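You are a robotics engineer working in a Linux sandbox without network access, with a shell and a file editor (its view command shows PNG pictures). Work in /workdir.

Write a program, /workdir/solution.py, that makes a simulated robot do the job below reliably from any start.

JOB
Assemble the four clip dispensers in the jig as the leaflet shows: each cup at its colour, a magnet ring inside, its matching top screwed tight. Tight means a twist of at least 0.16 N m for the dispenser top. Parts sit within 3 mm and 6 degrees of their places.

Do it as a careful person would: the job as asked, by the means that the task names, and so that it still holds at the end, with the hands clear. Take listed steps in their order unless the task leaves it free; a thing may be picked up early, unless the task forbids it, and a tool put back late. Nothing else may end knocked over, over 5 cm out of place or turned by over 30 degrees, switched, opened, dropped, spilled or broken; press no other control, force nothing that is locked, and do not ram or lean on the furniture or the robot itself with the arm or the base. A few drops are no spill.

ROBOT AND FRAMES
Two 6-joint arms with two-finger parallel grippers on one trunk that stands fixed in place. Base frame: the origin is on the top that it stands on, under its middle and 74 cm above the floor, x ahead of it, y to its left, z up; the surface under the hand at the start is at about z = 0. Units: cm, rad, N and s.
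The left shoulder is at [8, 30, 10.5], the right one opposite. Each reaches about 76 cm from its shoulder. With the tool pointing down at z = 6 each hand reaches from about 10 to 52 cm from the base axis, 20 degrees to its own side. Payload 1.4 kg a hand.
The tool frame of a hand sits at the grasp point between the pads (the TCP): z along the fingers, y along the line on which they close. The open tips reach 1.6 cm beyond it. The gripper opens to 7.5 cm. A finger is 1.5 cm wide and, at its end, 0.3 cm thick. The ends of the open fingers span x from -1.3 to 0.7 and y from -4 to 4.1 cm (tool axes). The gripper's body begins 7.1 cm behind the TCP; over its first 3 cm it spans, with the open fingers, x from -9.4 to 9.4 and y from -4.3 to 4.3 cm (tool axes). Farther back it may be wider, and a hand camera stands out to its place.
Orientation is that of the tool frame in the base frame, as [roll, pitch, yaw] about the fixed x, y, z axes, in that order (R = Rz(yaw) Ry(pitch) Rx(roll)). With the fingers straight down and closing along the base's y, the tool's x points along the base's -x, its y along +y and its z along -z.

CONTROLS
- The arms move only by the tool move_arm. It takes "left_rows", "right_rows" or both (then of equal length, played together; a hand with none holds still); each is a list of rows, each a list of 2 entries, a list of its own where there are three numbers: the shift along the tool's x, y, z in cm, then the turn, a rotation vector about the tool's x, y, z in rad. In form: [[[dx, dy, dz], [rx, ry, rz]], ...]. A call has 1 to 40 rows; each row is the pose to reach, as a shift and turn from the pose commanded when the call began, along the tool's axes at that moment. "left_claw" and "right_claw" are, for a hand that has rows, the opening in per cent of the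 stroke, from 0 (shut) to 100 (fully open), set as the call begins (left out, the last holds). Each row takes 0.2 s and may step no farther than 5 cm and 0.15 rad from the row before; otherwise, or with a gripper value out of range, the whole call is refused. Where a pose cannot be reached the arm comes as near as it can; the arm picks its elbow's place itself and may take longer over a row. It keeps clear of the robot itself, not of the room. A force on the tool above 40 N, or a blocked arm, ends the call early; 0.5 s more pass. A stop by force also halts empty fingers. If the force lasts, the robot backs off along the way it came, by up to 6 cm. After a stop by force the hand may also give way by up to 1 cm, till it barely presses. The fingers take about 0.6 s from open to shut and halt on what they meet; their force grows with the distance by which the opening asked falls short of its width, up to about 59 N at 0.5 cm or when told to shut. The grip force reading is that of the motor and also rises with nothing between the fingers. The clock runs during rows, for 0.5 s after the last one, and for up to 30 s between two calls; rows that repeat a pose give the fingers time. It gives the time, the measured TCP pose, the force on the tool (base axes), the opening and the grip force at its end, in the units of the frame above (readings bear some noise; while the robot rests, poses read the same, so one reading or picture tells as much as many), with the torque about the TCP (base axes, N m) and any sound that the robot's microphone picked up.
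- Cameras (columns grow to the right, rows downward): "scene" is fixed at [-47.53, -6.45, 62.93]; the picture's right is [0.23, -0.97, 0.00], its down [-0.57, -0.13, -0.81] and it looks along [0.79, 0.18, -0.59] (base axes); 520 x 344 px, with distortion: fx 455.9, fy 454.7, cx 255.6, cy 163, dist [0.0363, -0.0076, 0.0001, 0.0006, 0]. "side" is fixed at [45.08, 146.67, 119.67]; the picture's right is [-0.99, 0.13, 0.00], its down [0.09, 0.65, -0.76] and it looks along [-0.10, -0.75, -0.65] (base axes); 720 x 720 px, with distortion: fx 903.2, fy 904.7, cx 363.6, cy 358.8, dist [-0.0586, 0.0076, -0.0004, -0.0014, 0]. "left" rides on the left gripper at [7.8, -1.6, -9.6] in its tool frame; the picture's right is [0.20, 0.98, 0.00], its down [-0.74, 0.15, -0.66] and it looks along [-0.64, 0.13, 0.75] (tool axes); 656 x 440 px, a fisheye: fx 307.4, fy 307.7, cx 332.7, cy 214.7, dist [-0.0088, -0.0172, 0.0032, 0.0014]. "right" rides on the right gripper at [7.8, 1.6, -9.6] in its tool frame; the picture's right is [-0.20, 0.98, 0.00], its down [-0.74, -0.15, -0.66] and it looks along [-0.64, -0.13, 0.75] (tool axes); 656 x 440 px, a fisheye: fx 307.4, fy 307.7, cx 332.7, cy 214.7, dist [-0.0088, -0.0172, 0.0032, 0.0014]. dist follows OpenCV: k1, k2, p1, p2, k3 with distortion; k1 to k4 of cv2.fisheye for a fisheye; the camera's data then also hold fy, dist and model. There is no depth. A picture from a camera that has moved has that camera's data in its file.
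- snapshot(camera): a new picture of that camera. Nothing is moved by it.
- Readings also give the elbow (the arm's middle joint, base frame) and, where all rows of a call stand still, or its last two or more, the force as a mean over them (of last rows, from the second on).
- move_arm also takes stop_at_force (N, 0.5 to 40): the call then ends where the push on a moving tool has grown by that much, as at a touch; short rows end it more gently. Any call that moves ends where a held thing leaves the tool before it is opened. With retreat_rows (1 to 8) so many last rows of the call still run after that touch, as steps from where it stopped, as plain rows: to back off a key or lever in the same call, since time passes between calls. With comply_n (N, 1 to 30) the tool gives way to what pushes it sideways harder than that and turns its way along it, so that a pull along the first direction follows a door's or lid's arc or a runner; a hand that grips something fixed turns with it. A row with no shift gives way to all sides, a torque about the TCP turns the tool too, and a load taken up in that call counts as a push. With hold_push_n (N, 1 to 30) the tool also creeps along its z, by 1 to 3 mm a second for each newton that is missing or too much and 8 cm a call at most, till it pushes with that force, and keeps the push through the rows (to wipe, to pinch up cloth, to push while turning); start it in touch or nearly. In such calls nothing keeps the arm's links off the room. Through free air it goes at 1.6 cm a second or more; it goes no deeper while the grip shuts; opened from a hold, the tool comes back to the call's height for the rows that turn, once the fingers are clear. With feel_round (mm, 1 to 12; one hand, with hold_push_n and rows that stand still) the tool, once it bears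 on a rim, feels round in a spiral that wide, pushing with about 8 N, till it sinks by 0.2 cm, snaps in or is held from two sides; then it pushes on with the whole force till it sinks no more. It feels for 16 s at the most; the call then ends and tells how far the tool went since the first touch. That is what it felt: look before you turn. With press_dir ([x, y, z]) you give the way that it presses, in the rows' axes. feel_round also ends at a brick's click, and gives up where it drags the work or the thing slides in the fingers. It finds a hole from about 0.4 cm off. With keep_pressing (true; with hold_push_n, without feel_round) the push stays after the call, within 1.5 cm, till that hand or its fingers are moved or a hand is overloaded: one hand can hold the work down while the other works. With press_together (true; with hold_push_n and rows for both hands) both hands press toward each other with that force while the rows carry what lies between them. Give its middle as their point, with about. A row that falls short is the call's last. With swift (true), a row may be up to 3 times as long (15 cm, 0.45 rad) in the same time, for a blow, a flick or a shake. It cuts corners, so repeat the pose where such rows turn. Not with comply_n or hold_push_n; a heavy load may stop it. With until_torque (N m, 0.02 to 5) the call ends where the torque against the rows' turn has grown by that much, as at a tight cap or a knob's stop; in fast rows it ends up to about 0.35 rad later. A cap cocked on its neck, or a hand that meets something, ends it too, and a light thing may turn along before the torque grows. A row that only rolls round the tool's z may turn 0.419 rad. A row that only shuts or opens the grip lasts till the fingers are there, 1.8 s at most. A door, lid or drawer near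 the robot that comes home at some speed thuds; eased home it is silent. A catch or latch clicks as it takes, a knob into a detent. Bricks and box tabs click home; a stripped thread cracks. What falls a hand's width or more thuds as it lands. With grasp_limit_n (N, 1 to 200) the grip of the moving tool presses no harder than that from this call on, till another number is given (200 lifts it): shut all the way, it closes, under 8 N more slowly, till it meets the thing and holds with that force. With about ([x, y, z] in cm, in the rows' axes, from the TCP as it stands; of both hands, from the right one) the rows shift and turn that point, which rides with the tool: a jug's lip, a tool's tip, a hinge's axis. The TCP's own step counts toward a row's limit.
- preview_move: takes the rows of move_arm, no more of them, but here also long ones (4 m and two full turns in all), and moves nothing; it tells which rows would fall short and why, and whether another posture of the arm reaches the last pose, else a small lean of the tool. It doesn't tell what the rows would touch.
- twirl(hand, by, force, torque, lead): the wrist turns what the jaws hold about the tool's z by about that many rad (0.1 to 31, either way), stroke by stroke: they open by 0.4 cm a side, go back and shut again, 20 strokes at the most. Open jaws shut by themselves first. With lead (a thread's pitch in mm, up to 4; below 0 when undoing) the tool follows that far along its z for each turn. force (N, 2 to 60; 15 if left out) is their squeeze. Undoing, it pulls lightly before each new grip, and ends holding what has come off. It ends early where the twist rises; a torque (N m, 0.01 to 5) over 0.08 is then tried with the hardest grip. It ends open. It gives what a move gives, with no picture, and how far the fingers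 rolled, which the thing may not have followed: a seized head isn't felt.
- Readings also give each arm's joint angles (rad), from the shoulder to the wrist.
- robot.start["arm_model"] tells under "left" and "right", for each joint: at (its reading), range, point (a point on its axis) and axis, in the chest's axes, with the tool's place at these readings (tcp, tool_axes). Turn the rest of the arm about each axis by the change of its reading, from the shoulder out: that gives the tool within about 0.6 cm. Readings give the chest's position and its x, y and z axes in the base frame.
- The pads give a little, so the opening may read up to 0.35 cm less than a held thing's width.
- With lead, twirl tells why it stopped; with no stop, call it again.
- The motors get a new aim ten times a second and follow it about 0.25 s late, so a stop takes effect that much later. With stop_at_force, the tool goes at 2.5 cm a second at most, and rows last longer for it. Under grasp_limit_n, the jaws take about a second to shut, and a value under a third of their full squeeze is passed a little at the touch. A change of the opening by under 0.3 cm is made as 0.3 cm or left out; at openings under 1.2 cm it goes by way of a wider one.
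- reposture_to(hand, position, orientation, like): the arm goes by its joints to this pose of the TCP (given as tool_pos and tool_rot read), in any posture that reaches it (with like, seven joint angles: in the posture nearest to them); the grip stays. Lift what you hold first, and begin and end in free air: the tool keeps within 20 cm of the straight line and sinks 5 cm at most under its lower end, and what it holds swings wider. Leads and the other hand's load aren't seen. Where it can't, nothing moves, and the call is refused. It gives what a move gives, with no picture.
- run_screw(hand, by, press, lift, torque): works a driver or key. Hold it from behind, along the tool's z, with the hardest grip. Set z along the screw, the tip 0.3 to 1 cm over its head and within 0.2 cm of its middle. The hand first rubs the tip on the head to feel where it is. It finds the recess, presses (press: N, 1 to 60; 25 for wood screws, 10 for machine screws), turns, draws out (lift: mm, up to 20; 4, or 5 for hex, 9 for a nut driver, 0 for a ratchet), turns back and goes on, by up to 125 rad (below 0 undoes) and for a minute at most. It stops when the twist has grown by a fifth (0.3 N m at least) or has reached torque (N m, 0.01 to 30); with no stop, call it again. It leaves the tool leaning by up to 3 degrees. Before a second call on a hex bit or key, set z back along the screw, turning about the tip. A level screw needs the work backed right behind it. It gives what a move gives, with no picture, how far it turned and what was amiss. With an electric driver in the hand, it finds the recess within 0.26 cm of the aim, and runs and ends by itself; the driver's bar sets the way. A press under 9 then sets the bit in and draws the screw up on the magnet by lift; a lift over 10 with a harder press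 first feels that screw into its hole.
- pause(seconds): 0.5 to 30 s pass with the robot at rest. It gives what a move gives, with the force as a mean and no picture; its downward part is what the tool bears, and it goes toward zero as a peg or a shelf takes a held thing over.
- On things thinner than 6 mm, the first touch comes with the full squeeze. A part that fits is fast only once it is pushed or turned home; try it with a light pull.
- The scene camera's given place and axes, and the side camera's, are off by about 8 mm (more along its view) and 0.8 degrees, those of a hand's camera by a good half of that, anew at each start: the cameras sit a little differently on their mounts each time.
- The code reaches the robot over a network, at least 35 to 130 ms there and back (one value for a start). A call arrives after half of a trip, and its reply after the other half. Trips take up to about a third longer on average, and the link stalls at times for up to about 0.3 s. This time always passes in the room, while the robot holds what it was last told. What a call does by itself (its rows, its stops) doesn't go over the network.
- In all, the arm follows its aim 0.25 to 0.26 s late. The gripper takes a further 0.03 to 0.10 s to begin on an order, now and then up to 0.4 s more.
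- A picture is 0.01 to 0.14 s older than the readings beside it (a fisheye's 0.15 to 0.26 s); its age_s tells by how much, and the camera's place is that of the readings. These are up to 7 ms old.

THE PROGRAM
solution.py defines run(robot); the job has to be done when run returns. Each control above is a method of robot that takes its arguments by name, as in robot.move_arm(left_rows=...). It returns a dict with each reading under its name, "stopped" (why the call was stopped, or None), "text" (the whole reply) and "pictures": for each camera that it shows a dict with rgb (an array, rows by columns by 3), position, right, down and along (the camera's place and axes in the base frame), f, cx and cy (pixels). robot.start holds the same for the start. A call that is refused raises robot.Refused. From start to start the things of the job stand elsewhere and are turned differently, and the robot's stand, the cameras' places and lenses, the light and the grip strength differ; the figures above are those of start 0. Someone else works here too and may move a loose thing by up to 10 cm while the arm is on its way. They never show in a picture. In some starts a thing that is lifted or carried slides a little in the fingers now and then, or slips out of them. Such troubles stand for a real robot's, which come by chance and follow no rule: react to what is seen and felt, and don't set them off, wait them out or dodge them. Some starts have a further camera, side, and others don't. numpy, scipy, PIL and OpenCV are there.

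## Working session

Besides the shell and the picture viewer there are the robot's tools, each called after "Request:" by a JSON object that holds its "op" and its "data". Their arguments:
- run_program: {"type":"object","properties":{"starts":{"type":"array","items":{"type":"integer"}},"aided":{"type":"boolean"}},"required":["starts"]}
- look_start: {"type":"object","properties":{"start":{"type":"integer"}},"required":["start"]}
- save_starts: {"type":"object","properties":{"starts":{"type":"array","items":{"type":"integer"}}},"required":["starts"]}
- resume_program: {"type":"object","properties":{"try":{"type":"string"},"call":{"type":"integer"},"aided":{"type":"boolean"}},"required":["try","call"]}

Start 0 reads:
t: 0.0
left_tool_pos: [39.75, 29.41, 13.06]
left_tool_rot: [-3.131, -0.005, -3.136]
left_wrist_force: [0.1, -0.4, 0.2]
left_ft_torque: [0.02, -0.01, -0.02]
left_gripper_width: 7.5
left_gripper_force: 0.1
left_joint angles: [0.01, 0.438, 0.0, 1.269, 1.44, 1.56, 0.016]
left_elbow: [19.21, 29.9, 34.39]
right_tool_pos: [30.56, -29.46, 12.74]
right_tool_rot: [3.127, -0.002, 3.134]
right_wrist_force: [0.2, 0.1, 0.4]
right_ft_torque: [0.01, 0.01, -0.01]
right_gripper_width: 7.5
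right_gripper_force: 0.1
right_joint angles: [0.009, 0.068, 0.0, 1.745, 1.33, 1.557, 0.017]
right_elbow: [9.79, -30.01, 36.8]
chest position: [-0.0, 0.0, 10.51]
chest axes: [[1.0, 0.0, 0.0], [0.0, 1.0, 0.0], [0.0, 0.0, 1.0]]
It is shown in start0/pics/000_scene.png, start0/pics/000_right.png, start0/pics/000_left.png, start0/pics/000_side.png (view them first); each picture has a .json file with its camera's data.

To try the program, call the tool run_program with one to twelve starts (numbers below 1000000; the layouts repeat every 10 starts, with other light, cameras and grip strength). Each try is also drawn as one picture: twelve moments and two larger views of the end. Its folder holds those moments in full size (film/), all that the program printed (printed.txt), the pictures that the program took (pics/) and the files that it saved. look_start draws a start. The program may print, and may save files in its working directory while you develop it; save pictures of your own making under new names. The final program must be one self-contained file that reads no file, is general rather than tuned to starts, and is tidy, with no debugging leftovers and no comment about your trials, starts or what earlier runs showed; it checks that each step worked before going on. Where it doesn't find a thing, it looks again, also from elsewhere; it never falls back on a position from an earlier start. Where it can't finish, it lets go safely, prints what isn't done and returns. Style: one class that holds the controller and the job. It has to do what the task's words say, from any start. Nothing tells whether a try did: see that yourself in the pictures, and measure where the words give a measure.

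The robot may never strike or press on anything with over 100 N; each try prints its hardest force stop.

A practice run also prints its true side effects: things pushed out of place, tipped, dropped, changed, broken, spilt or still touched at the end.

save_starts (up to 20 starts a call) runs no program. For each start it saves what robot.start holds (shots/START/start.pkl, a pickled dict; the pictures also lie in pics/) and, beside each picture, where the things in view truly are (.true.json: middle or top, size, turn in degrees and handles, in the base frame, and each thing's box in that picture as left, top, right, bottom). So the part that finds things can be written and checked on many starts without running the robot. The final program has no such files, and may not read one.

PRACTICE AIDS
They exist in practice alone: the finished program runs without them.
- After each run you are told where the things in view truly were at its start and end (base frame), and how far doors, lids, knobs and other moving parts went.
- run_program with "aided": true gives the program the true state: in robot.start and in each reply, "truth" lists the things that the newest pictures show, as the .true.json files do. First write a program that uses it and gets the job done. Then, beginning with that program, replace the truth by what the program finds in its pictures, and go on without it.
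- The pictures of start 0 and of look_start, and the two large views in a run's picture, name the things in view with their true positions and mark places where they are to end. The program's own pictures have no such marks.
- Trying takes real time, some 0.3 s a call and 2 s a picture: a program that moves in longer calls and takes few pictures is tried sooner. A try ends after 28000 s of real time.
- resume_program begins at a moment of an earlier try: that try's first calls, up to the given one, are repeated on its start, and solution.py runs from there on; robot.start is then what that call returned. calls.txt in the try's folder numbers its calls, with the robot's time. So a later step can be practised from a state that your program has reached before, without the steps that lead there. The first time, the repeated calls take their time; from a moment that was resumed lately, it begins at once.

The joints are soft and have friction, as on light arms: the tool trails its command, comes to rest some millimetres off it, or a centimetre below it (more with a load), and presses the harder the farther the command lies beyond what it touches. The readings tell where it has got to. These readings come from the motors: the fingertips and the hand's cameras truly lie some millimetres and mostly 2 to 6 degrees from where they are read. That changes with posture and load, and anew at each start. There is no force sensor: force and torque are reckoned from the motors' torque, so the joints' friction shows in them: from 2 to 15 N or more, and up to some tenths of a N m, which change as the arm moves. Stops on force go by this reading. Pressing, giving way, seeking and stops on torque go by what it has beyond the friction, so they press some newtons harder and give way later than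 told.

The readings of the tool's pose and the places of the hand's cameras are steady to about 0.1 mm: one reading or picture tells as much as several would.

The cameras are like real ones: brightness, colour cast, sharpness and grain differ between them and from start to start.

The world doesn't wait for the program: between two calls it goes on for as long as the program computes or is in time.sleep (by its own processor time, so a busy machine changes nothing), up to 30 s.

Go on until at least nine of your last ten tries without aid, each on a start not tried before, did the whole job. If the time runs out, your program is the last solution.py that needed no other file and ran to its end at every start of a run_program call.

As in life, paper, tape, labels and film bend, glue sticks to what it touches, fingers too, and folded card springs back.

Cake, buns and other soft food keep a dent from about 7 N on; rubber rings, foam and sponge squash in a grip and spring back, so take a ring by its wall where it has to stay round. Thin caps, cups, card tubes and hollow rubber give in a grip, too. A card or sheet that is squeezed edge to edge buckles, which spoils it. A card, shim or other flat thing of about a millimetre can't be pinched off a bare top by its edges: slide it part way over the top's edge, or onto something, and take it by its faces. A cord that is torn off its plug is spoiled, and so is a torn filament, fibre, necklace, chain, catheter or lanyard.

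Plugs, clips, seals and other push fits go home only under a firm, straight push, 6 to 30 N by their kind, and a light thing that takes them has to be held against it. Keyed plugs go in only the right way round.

```bash
cd /workdir; ls -laR . | head -50; cat start0/pics/*.json | head -150; nproc; python3 -V
```

```text
.:
total 16
drwxr-xr-x  4 agent agent 4096 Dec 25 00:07 .
drwxr-xr-x 22 root  root  4096 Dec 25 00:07 ..
drwxr-xr-x  2 agent agent 4096 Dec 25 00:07 pics
drwxr-xr-x  3 agent agent 4096 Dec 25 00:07 start0

./pics:
total 8
drwxr-xr-x 2 agent agent 4096 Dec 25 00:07 .
drwxr-xr-x 4 agent agent 4096 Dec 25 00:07 ..

./start0:
total 12
drwxr-xr-x 3 agent agent 4096 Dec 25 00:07 .
drwxr-xr-x 4 agent agent 4096 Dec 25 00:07 ..
drwxr-xr-x 2 agent agent 4096 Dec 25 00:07 pics

./start0/pics:
total 1716
drwxr-xr-x 2 agent agent   4096 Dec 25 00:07 .
drwxr-xr-x 3 agent agent   4096 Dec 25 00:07 ..
-rw-r--r-- 1 agent agent    270 Jan  1  1970 000_left.json
-rw-r--r-- 1 agent agent 344596 Jan  1  1970 000_left.png
-rw-r--r-- 1 agent agent    273 Jan  1  1970 000_right.json
-rw-r--r-- 1 agent agent 310971 Jan  1  1970 000_right.png
-rw-r--r-- 1 agent agent    273 Jan  1  1970 000_scene.json
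-rw-r--r-- 1 agent agent 281850 Jan  1  1970 000_scene.png
-rw-r--r-- 1 agent agent    274 Jan  1  1970 000_side.json
-rw-r--r-- 1 agent agent 786502 Jan  1  1970 000_side.png
{"position": [31.96, 27.87, 22.69], "right": [-0.2111, 0.9774, -0.0092], "down": [0.74, 0.166, 0.6517], "along": [0.6386, 0.1307, -0.7584], "f": 307.4, "cx": 332.7, "cy": 214.7, "fy": 307.7, "dist": [-0.0088, -0.0172, 0.0032, 0.0014], "model": "fisheye", "age_s": 0.188}{"position": [22.64, -28.01, 22.46], "right": [0.2079, 0.9781, 0.013], "down": [0.7391, -0.1658, 0.6529], "along": [0.6408, -0.1262, -0.7573], "f": 307.4, "cx": 332.7, "cy": 214.7, "fy": 307.7, "dist": [-0.0088, -0.0172, 0.0032, 0.0014], "model": "fisheye", "age_s": 0.198}{"position": [-47.53, -6.45, 62.93], "right": [0.2261, -0.9741, 0.0], "down": [-0.5708, -0.1325, -0.8103], "along": [0.7893, 0.1832, -0.586], "f": 455.9, "cx": 255.6, "cy": 163.0, "fy": 454.7, "dist": [0.0363, -0.0076, 0.0001, 0.0006, 0], "model": "radial", "age_s": 0.127}{"position": [45.08, 146.67, 119.67], "right": [-0.9911, 0.1335, 0.0], "down": [0.087, 0.646, -0.7583], "along": [-0.1012, -0.7515, -0.6519], "f": 903.2, "cx": 363.6, "cy": 358.8, "fy": 904.7, "dist": [-0.0586, 0.0076, -0.0004, -0.0014, 0], "model": "radial", "age_s": 0.07}2
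Python 3.13.15
```

View /workdir/start0/pics/000_scene.png

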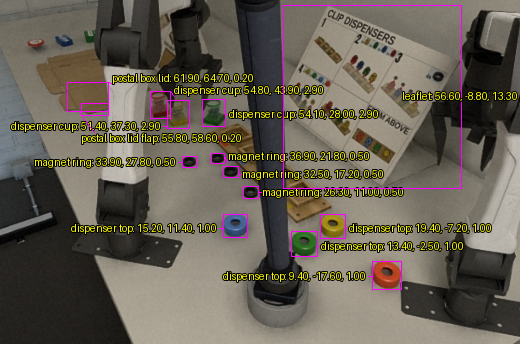

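View /workdir/start0/pics/000_right.png

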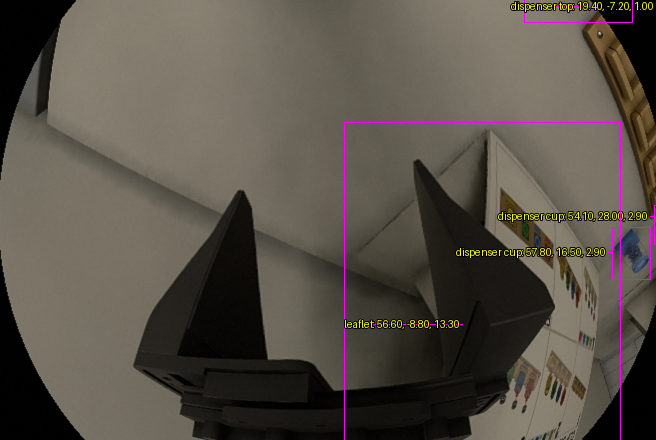

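View /workdir/start0/pics/000_left.png

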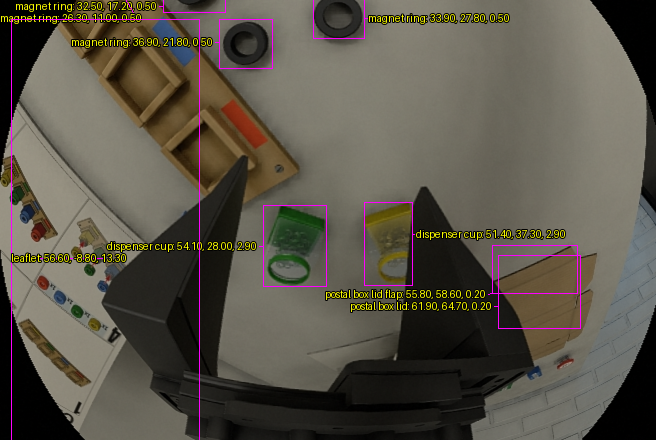

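View /workdir/start0/pics/000_side.png

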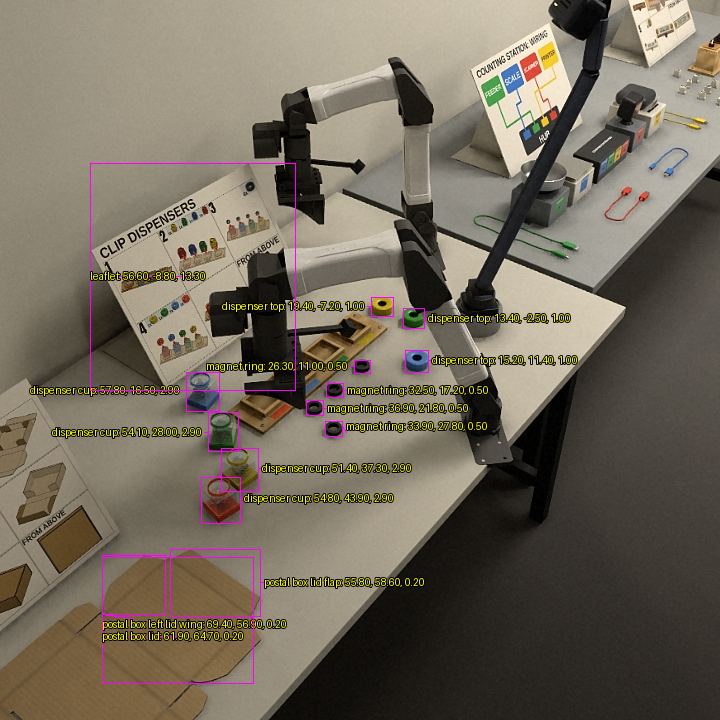

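Request:
{"op": "save_starts", "data": {"starts": [0,1,2,3,4,5,6,7,8,9,10,11,12,13,14,15,16,17,18,19]}}

```text
shots/0: start.pkl, pics/000_scene.true.json, pics/000_right.true.json, pics/000_left.true.json, pics/000_side.true.json
shots/1: start.pkl, pics/000_scene.true.json, pics/000_right.true.json, pics/000_left.true.json, pics/000_side.true.json
shots/2: start.pkl, pics/000_scene.true.json, pics/000_right.true.json, pics/000_left.true.json, pics/000_side.true.json
shots/3: start.pkl, pics/000_scene.true.json, pics/000_right.true.json, pics/000_left.true.json, pics/000_side.true.json
shots/4: start.pkl, pics/000_scene.true.json, pics/000_right.true.json, pics/000_left.true.json, pics/000_side.true.json
shots/5: start.pkl, pics/000_scene.true.json, pics/000_right.true.json, pics/000_left.true.json, pics/000_side.true.json
shots/6: start.pkl, pics/000_scene.true.json, pics/000_right.true.json, pics/000_left.true.json, pics/000_side.true.json
shots/7: start.pkl, pics/000_scene.true.json, pics/000_right.true.json, pics/000_left.true.json, pics/000_side.true.json
shots/8: start.pkl, pics/000_scene.true.json, pics/000_right.true.json, pics/000_left.true.json, pics/000_side.true.json
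shots/9: start.pkl, pics/000_scene.true.json, pics/000_right.true.json, pics/000_left.true.json, pics/000_side.true.json
shots/10: start.pkl, pics/000_scene.true.json, pics/000_right.true.json, pics/000_left.true.json, pics/000_side.true.json
shots/11: start.pkl, pics/000_scene.true.json, pics/000_right.true.json, pics/000_left.true.json, pics/000_side.true.json
shots/12: start.pkl, pics/000_scene.true.json, pics/000_right.true.json, pics/000_left.true.json, pics/000_side.true.json
shots/13: start.pkl, pics/000_scene.true.json, pics/000_right.true.json, pics/000_left.true.json, pics/000_side.true.json
shots/14: start.pkl, pics/000_scene.true.json, pics/000_right.true.json, pics/000_left.true.json, pics/000_side.true.json
shots/15: start.pkl, pics/000_scene.true.json, pics/000_right.true.json, pics/000_left.true.json, pics/000_side.true.json
shots/16: start.pkl, pics/000_scene.true.json, pics/000_right.true.json, pics/000_left.true.json, pics/000_side.true.json
shots/17: start.pkl, pics/000_scene.true.json, pics/000_right.true.json, pics/000_left.true.json, pics/000_side.true.json
shots/18: start.pkl, pics/000_scene.true.json, pics/000_right.true.json, pics/000_left.true.json, pics/000_side.true.json
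shots/19: start.pkl, pics/000_scene.true.json, pics/000_right.true.json, pics/000_left.true.json, pics/000_side.true.json
```

Request:
{"op": "look_start", "data": {"start": 1}}

```text
t: 0.0
left_tool_pos: [39.76, 29.4, 12.05]
left_tool_rot: [-3.129, -0.003, -3.136]
left_wrist_force: [0.0, 0.2, -0.2]
left_ft_torque: [0.03, 0.0, -0.02]
left_gripper_width: 7.5
left_gripper_force: 0.0
left_joint angles: [0.009, 0.433, 0.0, 1.314, 1.398, 1.559, 0.014]
left_elbow: [19.1, 29.91, 34.5]
right_tool_pos: [30.52, -29.46, 12.73]
right_tool_rot: [3.129, -0.005, 3.138]
right_wrist_force: [0.5, -0.2, -0.4]
right_ft_torque: [0.03, -0.01, 0.01]
right_gripper_width: 7.5
right_gripper_force: 0.0
right_joint angles: [0.01, 0.068, 0.0, 1.747, 1.332, 1.557, 0.014]
right_elbow: [9.8, -30.01, 36.8]
chest position: [0.0, 0.01, 10.49]
chest axes: [[1.0, 0.0, 0.0], [0.0, 1.0, 0.0], [0.0, 0.0, 1.0]]
pictures: runs/002_start1/pics/000_scene.png, runs/002_start1/pics/000_right.png, runs/002_start1/pics/000_left.png, runs/002_start1/pics/000_side.png
```

```bash
cd /workdir; ls shots/0 shots/0/pics; for f in shots/0/pics/*.true.json; do echo $f; cat $f; echo; done; python3 -c "
import pickle
d=pickle.load(open('shots/0/start.pkl','rb'))
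for k,v in d.items():
    if k!='pictures': print(k, v)
for k,v in d['pictures'].items():
    print(k, {a:(b if a!='rgb' else b.shape) for a,b in v.items()})
"; pip list 2>/dev/null
```

```text
shots/0:
pics
start.pkl

shots/0/pics:
000_left.json
000_left.png
000_left.true.json
000_right.json
000_right.png
000_right.true.json
000_scene.json
000_scene.png
000_scene.true.json
000_side.json
000_side.png
000_side.true.json
shots/0/pics/000_left.true.json
{"time_s": 0.0, "things": [{"name": "dispenser cup", "centre": [54.8, 43.9, 2.9], "size": [4.6, 4.6, 5.8], "yaw": -146.0, "tilt": 0, "foot_top_z": [0.0, 5.8]}, {"name": "magnet ring", "centre": [33.9, 27.8, 0.5], "size": [3.2, 3.2, 1.0], "yaw": -45.0, "tilt": 0, "foot_top_z": [0.0, 1.0], "box": [313, -6, 364, 38]}, {"name": "dispenser cup", "centre": [57.8, 16.5, 2.9], "size": [4.6, 4.6, 5.8], "yaw": -124.0, "tilt": 0, "foot_top_z": [0.0, 5.8]}, {"name": "magnet ring", "centre": [36.9, 21.8, 0.5], "size": [3.2, 3.2, 1.0], "yaw": -67.0, "tilt": 0, "foot_top_z": [0.0, 1.0], "box": [219, 19, 272, 68]}, {"name": "dispenser cup", "centre": [54.1, 28.0, 2.9], "size": [4.6, 4.6, 5.8], "yaw": -101.0, "tilt": 0, "foot_top_z": [0.0, 5.8], "box": [263, 205, 326, 286]}, {"name": "magnet ring", "centre": [32.5, 17.2, 0.5], "size": [3.2, 3.2, 1.0], "yaw": -36.0, "tilt": 0, "foot_top_z": [0.0, 1.0], "box": [163, -43, 225, 12]}, {"name": "dispenser cup", "centre": [51.4, 37.3, 2.9], "size": [4.6, 4.6, 5.8], "yaw": -143.0, "tilt": 0, "foot_top_z": [0.0, 5.8], "box": [364, 202, 412, 285]}, {"name": "magnet ring", "centre": [26.3, 11.0, 0.5], "size": [3.2, 3.2, 1.0], "yaw": -23.0, "tilt": 0, "foot_top_z": [0.0, 1.0], "box": [99, -96, 167, -44]}, {"name": "dispenser top", "centre": [9.4, -17.6, 1.0], "size": [4.7, 4.7, 2.0], "yaw": -80.0, "tilt":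 0, "foot_top_z": [0.0, 2.0]}, {"name": "dispenser top", "centre": [15.2, 11.4, 1.0], "size": [4.7, 4.7, 2.0], "yaw": -75.0, "tilt": 0, "foot_top_z": [0.0, 2.0]}, {"name": "dispenser top", "centre": [13.4, -2.5, 1.0], "size": [4.7, 4.7, 2.0], "yaw": -46.0, "tilt": 0, "foot_top_z": [0.0, 2.0]}, {"name": "dispenser top", "centre": [19.4, -7.2, 1.0], "size": [4.7, 4.7, 2.0], "yaw": -23.0, "tilt": 0, "foot_top_z": [0.0, 2.0]}, {"name": "leaflet", "centre": [56.6, -8.8, 13.3], "size": [42.0, 19.3, 26.5], "yaw": -136.0, "tilt": 0, "foot_top_z": [0.0, 26.5], "box": [11, 19, 199, 483]}, {"name": "postal box lid flap", "centre": [55.8, 58.6, 0.2], "handles": [[55.1, 58.0, 0.2]], "moves": "turns", "axis": [-0.71, 0.71, 0.0], "pivot": [57.0, 59.9, 0.2], "now": 0.0, "shut_open": [90.0, 0.0], "box": [492, 245, 577, 293]}, {"name": "postal box left lid wing", "centre": [69.4, 56.9, 0.2], "handles": [[69.4, 55.4, 0.2]], "moves": "turns", "axis": [-0.71, -0.71, 0.0], "pivot": [68.4, 58.2, 0.2], "now": 0.0, "shut_open": [90.0, 0.0]}, {"name": "postal box lid", "centre": [61.9, 64.7, 0.2], "moves": "turns", "axis": [-0.71, 0.71, 0.0], "pivot": [66.8, 69.6, 0.2], "now": 0.0, "shut_open": [90.0, 0.0], "box": [498, 255, 580, 328]}]}
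shots/0/pics/000_right.true.json
{"time_s": 0.0, "things": [{"name": "dispenser cup", "centre": [54.8, 43.9, 2.9], "size": [4.6, 4.6, 5.8], "yaw": -146.0, "tilt": 0, "foot_top_z": [0.0, 5.8]}, {"name": "magnet ring", "centre": [33.9, 27.8, 0.5], "size": [3.2, 3.2, 1.0], "yaw": -45.0, "tilt": 0, "foot_top_z": [0.0, 1.0]}, {"name": "dispenser cup", "centre": [57.8, 16.5, 2.9], "size": [4.6, 4.6, 5.8], "yaw": -124.0, "tilt": 0, "foot_top_z": [0.0, 5.8], "box": [612, 227, 650, 279]}, {"name": "magnet ring", "centre": [36.9, 21.8, 0.5], "size": [3.2, 3.2, 1.0], "yaw": -67.0, "tilt": 0, "foot_top_z": [0.0, 1.0]}, {"name": "dispenser cup", "centre": [54.1, 28.0, 2.9], "size": [4.6, 4.6, 5.8], "yaw": -101.0, "tilt": 0, "foot_top_z": [0.0, 5.8], "box": [654, 205, 671, 244]}, {"name": "magnet ring", "centre": [32.5, 17.2, 0.5], "size": [3.2, 3.2, 1.0], "yaw": -36.0, "tilt": 0, "foot_top_z": [0.0, 1.0]}, {"name": "dispenser cup", "centre": [51.4, 37.3, 2.9], "size": [4.6, 4.6, 5.8], "yaw": -143.0, "tilt": 0, "foot_top_z": [0.0, 5.8]}, {"name": "magnet ring", "centre": [26.3, 11.0, 0.5], "size": [3.2, 3.2, 1.0], "yaw": -23.0, "tilt": 0, "foot_top_z": [0.0, 1.0]}, {"name": "dispenser top", "centre": [9.4, -17.6, 1.0], "size": [4.7, 4.7, 2.0], "yaw": -80.0, "tilt": 0, "foot_top_z": [0.0, 2.0]}, {"name": "dispenser top", "centre": [15.2, 11.4, 1.0], "size": [4.7, 4.7, 2.0], "yaw": -75.0, "tilt": 0, "foot_top_z": [0.0, 2.0]}, {"name": "dispenser top", "centre": [13.4, -2.5, 1.0], "size": [4.7, 4.7, 2.0], "yaw": -46.0, "tilt": 0, "foot_top_z": [0.0, 2.0]}, {"name": "dispenser top", "centre": [19.4, -7.2, 1.0], "size": [4.7, 4.7, 2.0], "yaw": -23.0, "tilt": 0, "foot_top_z": [0.0, 2.0], "box": [524, -86, 632, 22]}, {"name": "leaflet", "centre": [56.6, -8.8, 13.3], "size": [42.0, 19.3, 26.5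], "yaw": -136.0, "tilt": 0, "foot_top_z": [0.0, 26.5], "box": [344, 122, 620, 526]}, {"name": "postal box lid flap", "centre": [55.8, 58.6, 0.2], "handles": [[55.1, 58.0, 0.2]], "moves": "turns", "axis": [-0.71, 0.71, 0.0], "pivot": [57.0, 59.9, 0.2], "now": 0.0, "shut_open": [90.0, 0.0]}, {"name": "postal box left lid wing", "centre": [69.4, 56.9, 0.2], "handles": [[69.4, 55.4, 0.2]], "moves": "turns", "axis": [-0.71, -0.71, 0.0], "pivot": [68.4, 58.2, 0.2], "now": 0.0, "shut_open": [90.0, 0.0]}, {"name": "postal box lid", "centre": [61.9, 64.7, 0.2], "moves": "turns", "axis": [-0.71, 0.71, 0.0], "pivot": [66.8, 69.6, 0.2], "now": 0.0, "shut_open": [90.0, 0.0]}]}
shots/0/pics/000_scene.true.json
{"time_s": 0.0, "things": [{"name": "dispenser cup", "centre": [54.8, 43.9, 2.9], "size": [4.6, 4.6, 5.8], "yaw": -146.0, "tilt": 0, "foot_top_z": [0.0, 5.8], "box": [150, 91, 170, 118]}, {"name": "magnet ring", "centre": [33.9, 27.8, 0.5], "size": [3.2, 3.2, 1.0], "yaw": -45.0, "tilt": 0, "foot_top_z": [0.0, 1.0], "box": [182, 156, 196, 167]}, {"name": "dispenser cup", "centre": [57.8, 16.5, 2.9], "size": [4.6, 4.6, 5.8], "yaw": -124.0, "tilt": 0, "foot_top_z": [0.0, 5.8]}, {"name": "magnet ring", "centre": [36.9, 21.8, 0.5], "size": [3.2, 3.2, 1.0], "yaw": -67.0, "tilt": 0, "foot_top_z": [0.0, 1.0], "box": [211, 153, 224, 163]}, {"name": "dispenser cup", "centre": [54.1, 28.0, 2.9], "size": [4.6, 4.6, 5.8], "yaw": -101.0, "tilt": 0, "foot_top_z": [0.0, 5.8], "box": [202, 99, 225, 126]}, {"name": "magnet ring", "centre": [32.5, 17.2, 0.5], "size": [3.2, 3.2, 1.0], "yaw": -36.0, "tilt": 0, "foot_top_z": [0.0, 1.0], "box": [223, 166, 238, 177]}, {"name": "dispenser cup", "centre": [51.4, 37.3, 2.9], "size": [4.6, 4.6, 5.8], "yaw": -143.0, "tilt": 0, "foot_top_z": [0.0, 5.8], "box":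 [167, 100, 189, 128]}, {"name": "magnet ring", "centre": [26.3, 11.0, 0.5], "size": [3.2, 3.2, 1.0], "yaw": -23.0, "tilt": 0, "foot_top_z": [0.0, 1.0], "box": [243, 186, 258, 198]}, {"name": "dispenser top", "centre": [9.4, -17.6, 1.0], "size": [4.7, 4.7, 2.0], "yaw": -80.0, "tilt": 0, "foot_top_z": [0.0, 2.0], "box": [372, 261, 401, 289]}, {"name": "dispenser top", "centre": [15.2, 11.4, 1.0], "size": [4.7, 4.7, 2.0], "yaw": -75.0, "tilt": 0, "foot_top_z": [0.0, 2.0], "box": [223, 214, 247, 237]}, {"name": "dispenser top", "centre": [13.4, -2.5, 1.0], "size": [4.7, 4.7, 2.0], "yaw": -46.0, "tilt": 0, "foot_top_z": [0.0, 2.0], "box": [291, 231, 317, 256]}, {"name": "dispenser top", "centre": [19.4, -7.2, 1.0], "size": [4.7, 4.7, 2.0], "yaw": -23.0, "tilt": 0, "foot_top_z": [0.0, 2.0], "box": [320, 214, 345, 238]}, {"name": "leaflet", "centre": [56.6, -8.8, 13.3], "size": [42.0, 19.3, 26.5], "yaw": -136.0, "tilt": 0, "foot_top_z": [0.0, 26.5], "box": [283, 5, 461, 188]}, {"name": "postal box lid flap", "centre": [55.8, 58.6, 0.2], "handles": [[55.1, 58.0, 0.2]], "moves": "turns", "axis": [-0.71, 0.71, 0.0], "pivot": [57.0, 59.9, 0.2], "now": 0.0, "shut_open": [90.0, 0.0], "box": [81, 103, 108, 115]}, {"name": "postal box left lid wing", "centre": [69.4, 56.9, 0.2], "handles": [[69.4, 55.4, 0.2]], "moves": "turns", "axis": [-0.71, -0.71, 0.0], "pivot": [68.4, 58.2, 0.2], "now": 0.0, "shut_open": [90.0, 0.0]}, {"name": "postal box lid", "centre": [61.9, 64.7, 0.2], "moves": "turns", "axis": [-0.71, 0.71, 0.0], "pivot": [66.8, 69.6, 0.2], "now": 0.0, "shut_open": [90.0, 0.0], "box": [67, 82, 108, 111]}]}
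shots/0/pics/000_side.true.json
{"time_s": 0.0, "things": [{"name": "dispenser cup", "centre": [54.8, 43.9, 2.9], "size": [4.6, 4.6, 5.8], "yaw": -146.0, "tilt": 0, "foot_top_z": [0.0, 5.8], "box": [201, 477, 240, 523]}, {"name": "magnet ring", "centre": [33.9, 27.8, 0.5], "size": [3.2, 3.2, 1.0], "yaw": -45.0, "tilt": 0, "foot_top_z": [0.0, 1.0], "box": [325, 421, 342, 436]}, {"name": "dispenser cup", "centre": [57.8, 16.5, 2.9], "size": [4.6, 4.6, 5.8], "yaw": -124.0, "tilt": 0, "foot_top_z": [0.0, 5.8], "box": [186, 372, 219, 411]}, {"name": "magnet ring", "centre": [36.9, 21.8, 0.5], "size": [3.2, 3.2, 1.0], "yaw": -67.0, "tilt": 0, "foot_top_z": [0.0, 1.0], "box": [306, 400, 323, 415]}, {"name": "dispenser cup", "centre": [54.1, 28.0, 2.9], "size": [4.6, 4.6, 5.8], "yaw": -101.0, "tilt": 0, "foot_top_z": [0.0, 5.8], "box": [208, 412, 238, 451]}, {"name": "magnet ring", "centre": [32.5, 17.2, 0.5], "size": [3.2, 3.2, 1.0], "yaw": -36.0, "tilt": 0, "foot_top_z": [0.0, 1.0], "box": [326, 383, 343, 397]}, {"name": "dispenser cup", "centre": [51.4, 37.3, 2.9], "size": [4.6, 4.6, 5.8], "yaw": -143.0, "tilt": 0, "foot_top_z": [0.0, 5.8], "box": [221, 448, 258, 491]}, {"name": "magnet ring", "centre": [26.3, 11.0, 0.5], "size": [3.2, 3.2, 1.0], "yaw": -23.0, "tilt": 0, "foot_top_z": [0.0, 1.0], "box": [354, 360, 370, 373]}, {"name": "dispenser top", "centre": [9.4, -17.6, 1.0], "size": [4.7, 4.7, 2.0], "yaw": -80.0, "tilt": 0, "foot_top_z": [0.0, 2.0]}, {"name": "dispenser top", "centre": [15.2, 11.4, 1.0], "size": [4.7, 4.7, 2.0], "yaw": -75.0, "tilt": 0, "foot_top_z": [0.0, 2.0], "box": [405, 350, 428, 372]}, {"name": "dispenser top", "centre": [13.4, -2.5, 1.0], "size": [4.7, 4.7, 2.0], "yaw": -46.0, "tilt": 0, "foot_top_z": [0.0, 2.0], "box": [403, 308, 424, 328]}, {"name":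 "dispenser top", "centre": [19.4, -7.2, 1.0], "size": [4.7, 4.7, 2.0], "yaw": -23.0, "tilt": 0, "foot_top_z": [0.0, 2.0], "box": [371, 297, 393, 316]}, {"name": "leaflet", "centre": [56.6, -8.8, 13.3], "size": [42.0, 19.3, 26.5], "yaw": -136.0, "tilt": 0, "foot_top_z": [0.0, 26.5], "box": [90, 163, 295, 390]}, {"name": "postal box lid flap", "centre": [55.8, 58.6, 0.2], "handles": [[55.1, 58.0, 0.2]], "moves": "turns", "axis": [-0.71, 0.71, 0.0], "pivot": [57.0, 59.9, 0.2], "now": 0.0, "shut_open": [90.0, 0.0], "box": [170, 549, 260, 616]}, {"name": "postal box left lid wing", "centre": [69.4, 56.9, 0.2], "handles": [[69.4, 55.4, 0.2]], "moves": "turns", "axis": [-0.71, -0.71, 0.0], "pivot": [68.4, 58.2, 0.2], "now": 0.0, "shut_open": [90.0, 0.0], "box": [102, 555, 165, 614]}, {"name": "postal box lid", "centre": [61.9, 64.7, 0.2], "moves": "turns", "axis": [-0.71, 0.71, 0.0], "pivot": [66.8, 69.6, 0.2], "now": 0.0, "shut_open": [90.0, 0.0], "box": [102, 557, 253, 683]}]}
stopped None
text t: 0.0
left_tool_pos: [39.75, 29.41, 13.06]
left_tool_rot: [-3.131, -0.005, -3.136]
left_wrist_force: [0.1, -0.4, 0.2]
left_ft_torque: [0.02, -0.01, -0.02]
left_gripper_width: 7.5
left_gripper_force: 0.1
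left_joint angles: [0.01, 0.438, 0.0, 1.269, 1.44, 1.56, 0.016]
left_elbow: [19.21, 29.9, 34.39]
right_tool_pos: [30.56, -29.46, 12.74]
right_tool_rot: [3.127, -0.002, 3.134]
right_wrist_force: [0.2, 0.1, 0.4]
right_ft_torque: [0.01, 0.01, -0.01]
right_gripper_width: 7.5
right_gripper_force: 0.1
right_joint angles: [0.009, 0.068, 0.0, 1.745, 1.33, 1.557, 0.017]
right_elbow: [9.79, -30.01, 36.8]
chest position: [-0.0, 0.0, 10.51]
chest axes: [[1.0, 0.0, 0.0], [0.0, 1.0, 0.0], [0.0, 0.0, 1.0]]
t 0.0
left_tool_pos [39.75, 29.41, 13.06]
left_tool_rot [-3.131, -0.005, -3.136]
left_wrist_force [0.1, -0.4, 0.2]
left_ft_torque [0.02, -0.01, -0.02]
left_gripper_width 7.5
left_gripper_force 0.1
left_joint angles [0.01, 0.438, 0.0, 1.269, 1.44, 1.56, 0.016]
left_elbow [19.21, 29.9, 34.39]
right_tool_pos [30.56, -29.46, 12.74]
right_tool_rot [3.127, -0.002, 3.134]
right_wrist_force [0.2, 0.1, 0.4]
right_ft_torque [0.01, 0.01, -0.01]
right_gripper_width 7.5
right_gripper_force 0.1
right_joint angles [0.009, 0.068, 0.0, 1.745, 1.33, 1.557, 0.017]
right_elbow [9.79, -30.01, 36.8]
chest position [-0.0, 0.0, 10.51]
chest axes [[1.0, 0.0, 0.0], [0.0, 1.0, 0.0], [0.0, 0.0, 1.0]]
arm_model {'left': {'at': [0.00995, 0.43738, 0.0, 1.26816, 1.44042, 1.56015, 0.01588], 'range': [[-2.58309, 3.01942], [-1.53589, 2.05949], [0.0, 0.0], [0.03491, 3.05433], [-1.53589, 1.53589], [0.03491, 3.10669], [-2.05949, 2.05949]], 'point': [[6.0, 30.0, -4.09], [8.0, 29.98, 0.0], [8.0, 29.98, 0.0], [19.18, 29.87, 23.92], [44.27, 29.61, 26.57], [48.18, 29.58, 19.15], [44.22, 29.58, 15.64]], 'axis': [[0.0, 0.0, -1.0], [0.01, 1.0, 0.0], [0.0, 0.0, 0.0], [0.01, 1.0, 0.0], [0.01, 1.0, 0.0], [0.9999, -0.01, -0.0044], [0.0045, 0.0107, 0.9999]], 'slides': [False, False, False, False, False, False, False], 'tcp': [39.76,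 29.41, 2.56], 'tool_axes': [[-1.0, -0.0059, 0.0045], [-0.0059, 0.9999, -0.0107], [-0.0045, -0.0107, -0.9999]]}, 'right': {'at': [0.0096, 0.06824, 0.0, 1.74603, 1.32924, 1.55753, 0.01693], 'range': [[-2.58309, 3.01942], [-1.53589, 2.05949], [0.0, 0.0], [0.03491, 3.05433], [-1.53589, 1.53589], [0.03491, 3.10669], [-2.05949, 2.05949]], 'point': [[6.0, -30.0, -4.09], [8.0, -29.98, 0.0], [8.0, -29.98, 0.0], [9.8, -29.96, 26.34], [35.02, -29.72, 26.26], [38.96, -29.69, 18.85], [35.0, -29.68, 15.33]], 'axis': [[0.0, 0.0, 1.0], [-0.0095, 1.0, 0.0], [0.0, 0.0, 0.0], [-0.0095, 1.0, 0.0], [-0.0095, 1.0, 0.0], [-1.0, -0.0095, 0.002], [-0.0021, 0.0133, -0.9999]], 'slides': [False, False, False, False, False, False, False], 'tcp': [30.57, -29.47, 2.24], 'tool_axes': [[-1.0, 0.0074, 0.0022], [0.0074, 0.9999, 0.0133], [-0.0021, 0.0133, -0.9999]]}}
scene {'position': array([-47.53,  -6.45,  62.93]), 'right': array([ 0.2261, -0.9741,  0.    ]), 'down': array([-0.5708, -0.1325, -0.8103]), 'along': array([ 0.7893,  0.1832, -0.586 ]), 'f': 455.9, 'cx': 255.6, 'cy': 163.0, 'fy': 454.7, 'dist': array([ 0.0363, -0.0076,  0.0001,  0.0006,  0.    ]), 'model': 'radial', 'age_s': 0.127, 'rgb': (344, 520, 3)}
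right {'position': array([ 22.64, -28.01,  22.46]), 'right': array([0.2079, 0.9781, 0.013 ]), 'down': array([ 0.7391, -0.1658,  0.6529]), 'along': array([ 0.6408, -0.1262, -0.7573]), 'f': 307.4, 'cx': 332.7, 'cy': 214.7, 'fy': 307.7, 'dist': array([-0.0088, -0.0172,  0.0032,  0.0014]), 'model': 'fisheye', 'age_s': 0.198, 'rgb': (440, 656, 3)}
left {'position': array([31.96, 27.87, 22.69]), 'right': array([-0.2111,  0.9774, -0.0092]), 'down': array([0.74  , 0.166 , 0.6517]), 'along': array([ 0.6386,  0.1307, -0.7584]), 'f': 307.4, 'cx': 332.7, 'cy': 214.7, 'fy': 307.7, 'dist': array([-0.0088, -0.0172,  0.0032,  0.0014]), 'model': 'fisheye', 'age_s': 0.188, 'rgb': (440, 656, 3)}
side {'position': array([ 45.08, 146.67, 119.67]), 'right': array([-0.9911,  0.1335,  0.    ]), 'down': array([ 0.087 ,  0.646 , -0.7583]), 'along': array([-0.1012, -0.7515, -0.6519]), 'f': 903.2, 'cx': 363.6, 'cy': 358.8, 'fy': 904.7, 'dist': array([-0.0586,  0.0076, -0.0004, -0.0014,  0.    ]), 'model': 'radial', 'age_s': 0.07, 'rgb': (720, 720, 3)}
```

```bash
cd /workdir; mkdir -p v; python3 -c "
from PIL import Image
for cam,sz in (('scene',(520,344)),):
    W=Image.new('RGB',(sz[0]*3,sz[1]*4))
    for i in range(12):
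        W.paste(Image.open(f'shots/{i}/pics/000_{cam}.png'),((i%3)*sz[0],(i//3)*sz[1]))
    W.save(f'v/{cam}.png')
"
```

```text
(no output)
```

View /workdir/v/scene.png

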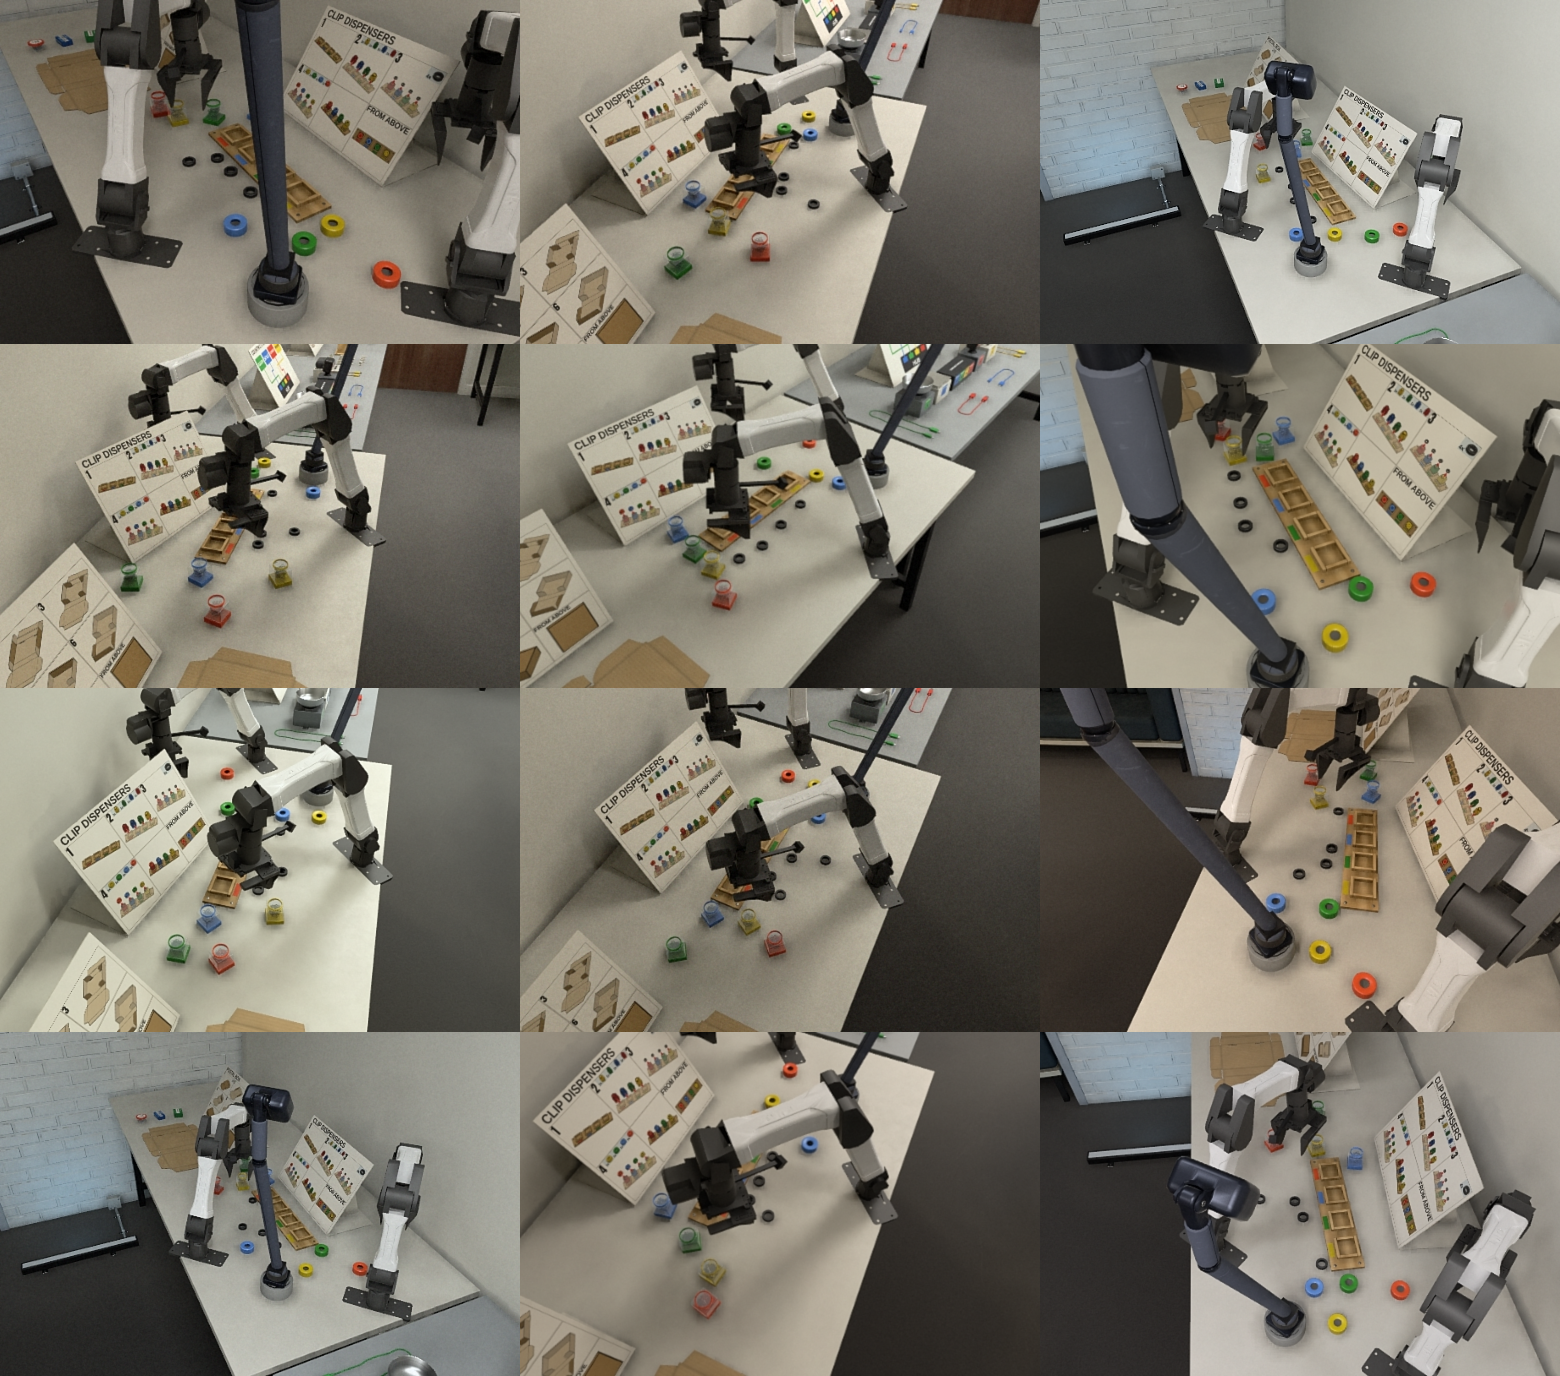

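```bash
cd /workdir; python3 -c "
import json,pickle,glob
import numpy as np
for i in range(20):
    d=pickle.load(open(f'shots/{i}/start.pkl','rb'))
    th={}
    for f in glob.glob(f'shots/{i}/pics/*.true.json'):
        for t in json.load(open(f))['things']:
            th[(t['name'],tuple(t['centre']))]=t
    print(i, list(d['pictures']), d['left_tool_pos'], d['right_tool_pos'], 'scene', d['pictures']['scene']['position'])
    if i<11:
      for n in sorted(set(k[0] for k in th)):
        if 'postal' in n: continue
        print('   ',n,[(k[1][0],k[1][1],t.get('yaw')) for k,t in th.items() if k[0]==n])
"
python3 -c "
from PIL import Image
im=Image.open('shots/5/pics/000_scene.png').crop((280,0,500,230)).resize((1100,1150),Image.LANCZOS); im.save('v/a.png')
"

```

```text
0 ['scene', 'right', 'left', 'side'] [39.75, 29.41, 13.06] [30.56, -29.46, 12.74] scene [-47.53  -6.45  62.93]
    dispenser cup [(54.8, 43.9, -146.0), (57.8, 16.5, -124.0), (54.1, 28.0, -101.0), (51.4, 37.3, -143.0)]
    dispenser top [(9.4, -17.6, -80.0), (15.2, 11.4, -75.0), (13.4, -2.5, -46.0), (19.4, -7.2, -23.0)]
    leaflet [(56.6, -8.8, -136.0)]
    magnet ring [(33.9, 27.8, -45.0), (36.9, 21.8, -67.0), (32.5, 17.2, -36.0), (26.3, 11.0, -23.0)]
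1 ['scene', 'right', 'left', 'side'] [39.76, 29.4, 12.05] [30.52, -29.46, 12.73] scene [ 71.94 115.49  87.95]
    dispenser cup [(45.2, 40.4, -113.0), (54.6, 15.8, -147.0), (64.3, 37.3, -154.0), (51.7, 28.4, -124.0)]
    dispenser top [(25.3, -17.3, -12.0), (12.4, 0.4, -32.0), (18.8, -5.9, -69.0), (8.1, -9.8, -39.0)]
    leaflet [(58.0, -4.2, -139.0)]
    magnet ring [(25.8, 29.9, -57.0), (31.5, 21.4, -76.0), (28.5, 16.1, -60.0), (19.4, 3.0, -23.0)]
2 ['scene', 'right', 'left', 'side'] [39.78, 29.4, 11.91] [30.55, -29.42, 12.65] scene [-96.99 -37.67 109.17]
    dispenser cup [(54.5, 43.5, -119.0), (54.3, 27.9, -153.0), (64.4, 27.0, -149.0), (34.4, 32.7, -138.0)]
    dispenser top [(24.9, -21.7, -33.0), (9.9, 8.8, -72.0), (18.3, -14.1, -64.0), (14.6, -2.7, -42.0)]
    leaflet [(52.7, -0.2, -128.0)]
    magnet ring [(41.6, 29.3, -16.0), (33.7, 20.4, -46.0), (26.2, 16.5, -32.0), (18.9, 6.9, -69.0)]
3 ['scene', 'right', 'left', 'side'] [39.82, 29.44, 11.97] [38.88, -22.05, 12.61] scene [ 86.89 117.71  80.06]
    dispenser cup [(57.1, 43.9, -147.0), (55.1, 29.5, -155.0), (70.8, 22.8, -121.0), (37.9, 40.1, -98.0)]
    dispenser top [(26.5, -18.8, -8.0), (6.6, 9.3, -64.0), (17.0, -12.4, -70.0), (9.7, -17.1, -54.0)]
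    leaflet [(53.7, -2.9, -154.0)]
    magnet ring [(23.4, 24.2, -9.0), (32.1, 20.1, -46.0), (35.5, 24.3, -55.0), (17.9, 2.3, -52.0)]
4 ['scene', 'right', 'left', 'side'] [39.8, 29.4, 11.79] [38.86, -21.98, 12.5] scene [ 38.28 115.99  93.98]
    dispenser cup [(46.1, 43.6, -113.0), (58.7, 19.9, -152.0), (53.9, 27.7, -130.0), (48.9, 33.8, -117.0)]
    dispenser top [(16.8, -21.4, -32.0), (10.5, 1.9, -56.0), (33.0, -10.8, -53.0), (17.1, -2.5, -77.0)]
    leaflet [(63.8, 1.6, -137.0)]
    magnet ring [(42.2, 30.4, -35.0), (35.9, 26.2, -16.0), (30.2, 18.5, -31.0), (23.7, 10.2, -13.0)]
5 ['scene', 'right', 'left', 'side'] [39.78, 29.37, 11.95] [30.53, -29.48, 12.69] scene [-31.72 -15.35  74.88]
    dispenser cup [(56.4, 41.5, -175.0), (61.6, 25.2, -133.0), (53.2, 26.8, -155.0), (49.2, 33.2, -133.0)]
    dispenser top [(27.7, -18.3, -40.0), (12.4, 8.4, -56.0), (22.1, -7.6, -20.0), (10.4, -6.3, -58.0)]
    leaflet [(53.1, -3.4, -131.0)]
    magnet ring [(42.7, 30.2, -19.0), (28.8, 20.3, -70.0), (34.9, 24.5, -66.0), (26.5, 11.0, -16.0)]
6 ['scene', 'right', 'left', 'side'] [39.75, 29.35, 11.74] [38.84, -22.05, 12.45] scene [ 82.23  97.55 101.67]
    dispenser cup [(57.5, 40.1, -176.0), (54.8, 28.1, -170.0), (65.3, 32.5, -132.0), (39.3, 35.0, -117.0)]
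    dispenser top [(20.4, -25.8, -77.0), (15.6, 2.4, -13.0), (29.2, -9.0, -60.0), (6.5, 9.5, -34.0)]
    leaflet [(60.9, 2.2, -149.0)]
    magnet ring [(38.2, 25.1, -13.0), (31.1, 16.9, -45.0), (29.0, 22.8, -59.0), (20.3, 8.3, -11.0)]
7 ['scene', 'right', 'left', 'side'] [39.77, 29.36, 11.96] [30.58, -29.44, 12.65] scene [ 59.25  95.7  114.78]
    dispenser cup [(41.1, 41.1, 179.0), (54.1, 27.1, -164.0), (65.4, 34.3, -99.0), (45.5, 32.7, -166.0)]
    dispenser top [(15.8, -17.8, -21.0), (13.3, 2.8, -16.0), (30.2, -8.8, -62.0), (9.1, -10.3, -41.0)]
    leaflet [(55.9, -5.7, -140.0)]
    magnet ring [(34.4, 26.5, -51.0), (34.9, 19.6, -54.0), (26.9, 15.3, -23.0), (17.7, 19.3, -64.0)]
8 ['scene', 'right', 'left', 'side'] [39.83, 29.4, 12.66] [30.61, -29.42, 12.73] scene [-21.11 -37.44  70.49]
    dispenser cup [(47.6, 46.6, -141.0), (56.9, 27.4, -166.0), (65.1, 36.9, -159.0), (41.4, 34.9, -106.0)]
    dispenser top [(10.1, -17.7, -55.0), (7.5, 9.6, -40.0), (16.7, 0.8, -25.0), (7.8, -6.8, -42.0)]
    leaflet [(56.1, -3.6, -122.0)]
    magnet ring [(43.5, 28.1, -46.0), (30.9, 16.5, -40.0), (25.9, 12.8, -56.0), (17.9, 14.1, -14.0)]
9 ['scene', 'right', 'left', 'side'] [39.69, 29.36, 11.97] [30.55, -29.49, 12.68] scene [-101.9   -32.7   107.48]
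    dispenser cup [(42.6, 40.8, 178.0), (56.3, 24.0, -120.0), (62.8, 36.4, -150.0), (49.2, 32.0, -144.0)]
    dispenser top [(17.8, -22.4, -25.0), (13.9, 15.5, -38.0), (22.0, -8.5, -52.0), (10.6, -6.3, -47.0)]
    leaflet [(52.7, -0.5, -136.0)]
    magnet ring [(41.4, 24.5, -24.0), (24.5, 21.6, -34.0), (24.0, 13.7, -68.0), (19.4, 6.6, -66.0)]
10 ['scene', 'right', 'left', 'side'] [39.74, 29.4, 13.03] [30.56, -29.46, 12.7] scene [47.17 68.38 90.93]
    dispenser cup [(54.8, 43.9, -146.0), (57.8, 16.5, -124.0), (54.1, 28.0, -101.0), (51.4, 37.3, -143.0)]
    dispenser top [(9.4, -17.6, -80.0), (15.2, 11.4, -75.0), (13.4, -2.5, -46.0), (19.4, -7.2, -23.0)]
    leaflet [(56.6, -8.8, -136.0)]
    magnet ring [(33.9, 27.8, -45.0), (36.9, 21.8, -67.0), (32.5, 17.2, -36.0), (26.3, 11.0, -23.0)]
11 ['scene', 'right', 'left', 'side'] [39.78, 29.41, 12.05] [30.53, -29.44, 12.72] scene [-35.44 -29.84 113.61]
12 ['scene', 'right', 'left', 'side'] [39.77, 29.4, 11.88] [30.55, -29.41, 12.62] scene [-18.21 -25.59  82.11]
13 ['scene', 'right', 'left', 'side'] [39.83, 29.46, 11.98] [38.89, -22.02, 12.6] scene [-76.1   25.71  88.91]
14 ['scene', 'right', 'left', 'side'] [39.77, 29.41, 11.8] [38.86, -21.97, 12.52] scene [-52.69  10.07  61.98]
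15 ['scene', 'right', 'left', 'side'] [39.75, 29.37, 11.95] [30.55, -29.47, 12.71] scene [-61.95  -5.08  99.86]
16 ['scene', 'right', 'left', 'side'] [39.77, 29.35, 11.72] [38.86, -22.04, 12.46] scene [-79.29  30.82  78.  ]
17 ['scene', 'right', 'left', 'side'] [39.75, 29.37, 11.97] [30.56, -29.47, 12.69] scene [ 40.59 158.35 108.67]
18 ['scene', 'right', 'left', 'side'] [39.82, 29.39, 12.64] [30.59, -29.42, 12.71] scene [-27.95 -36.59  63.89]
19 ['scene', 'right', 'left', 'side'] [39.73, 29.36, 11.97] [30.55, -29.49, 12.69] scene [-70.56 -23.51  84.03]
```

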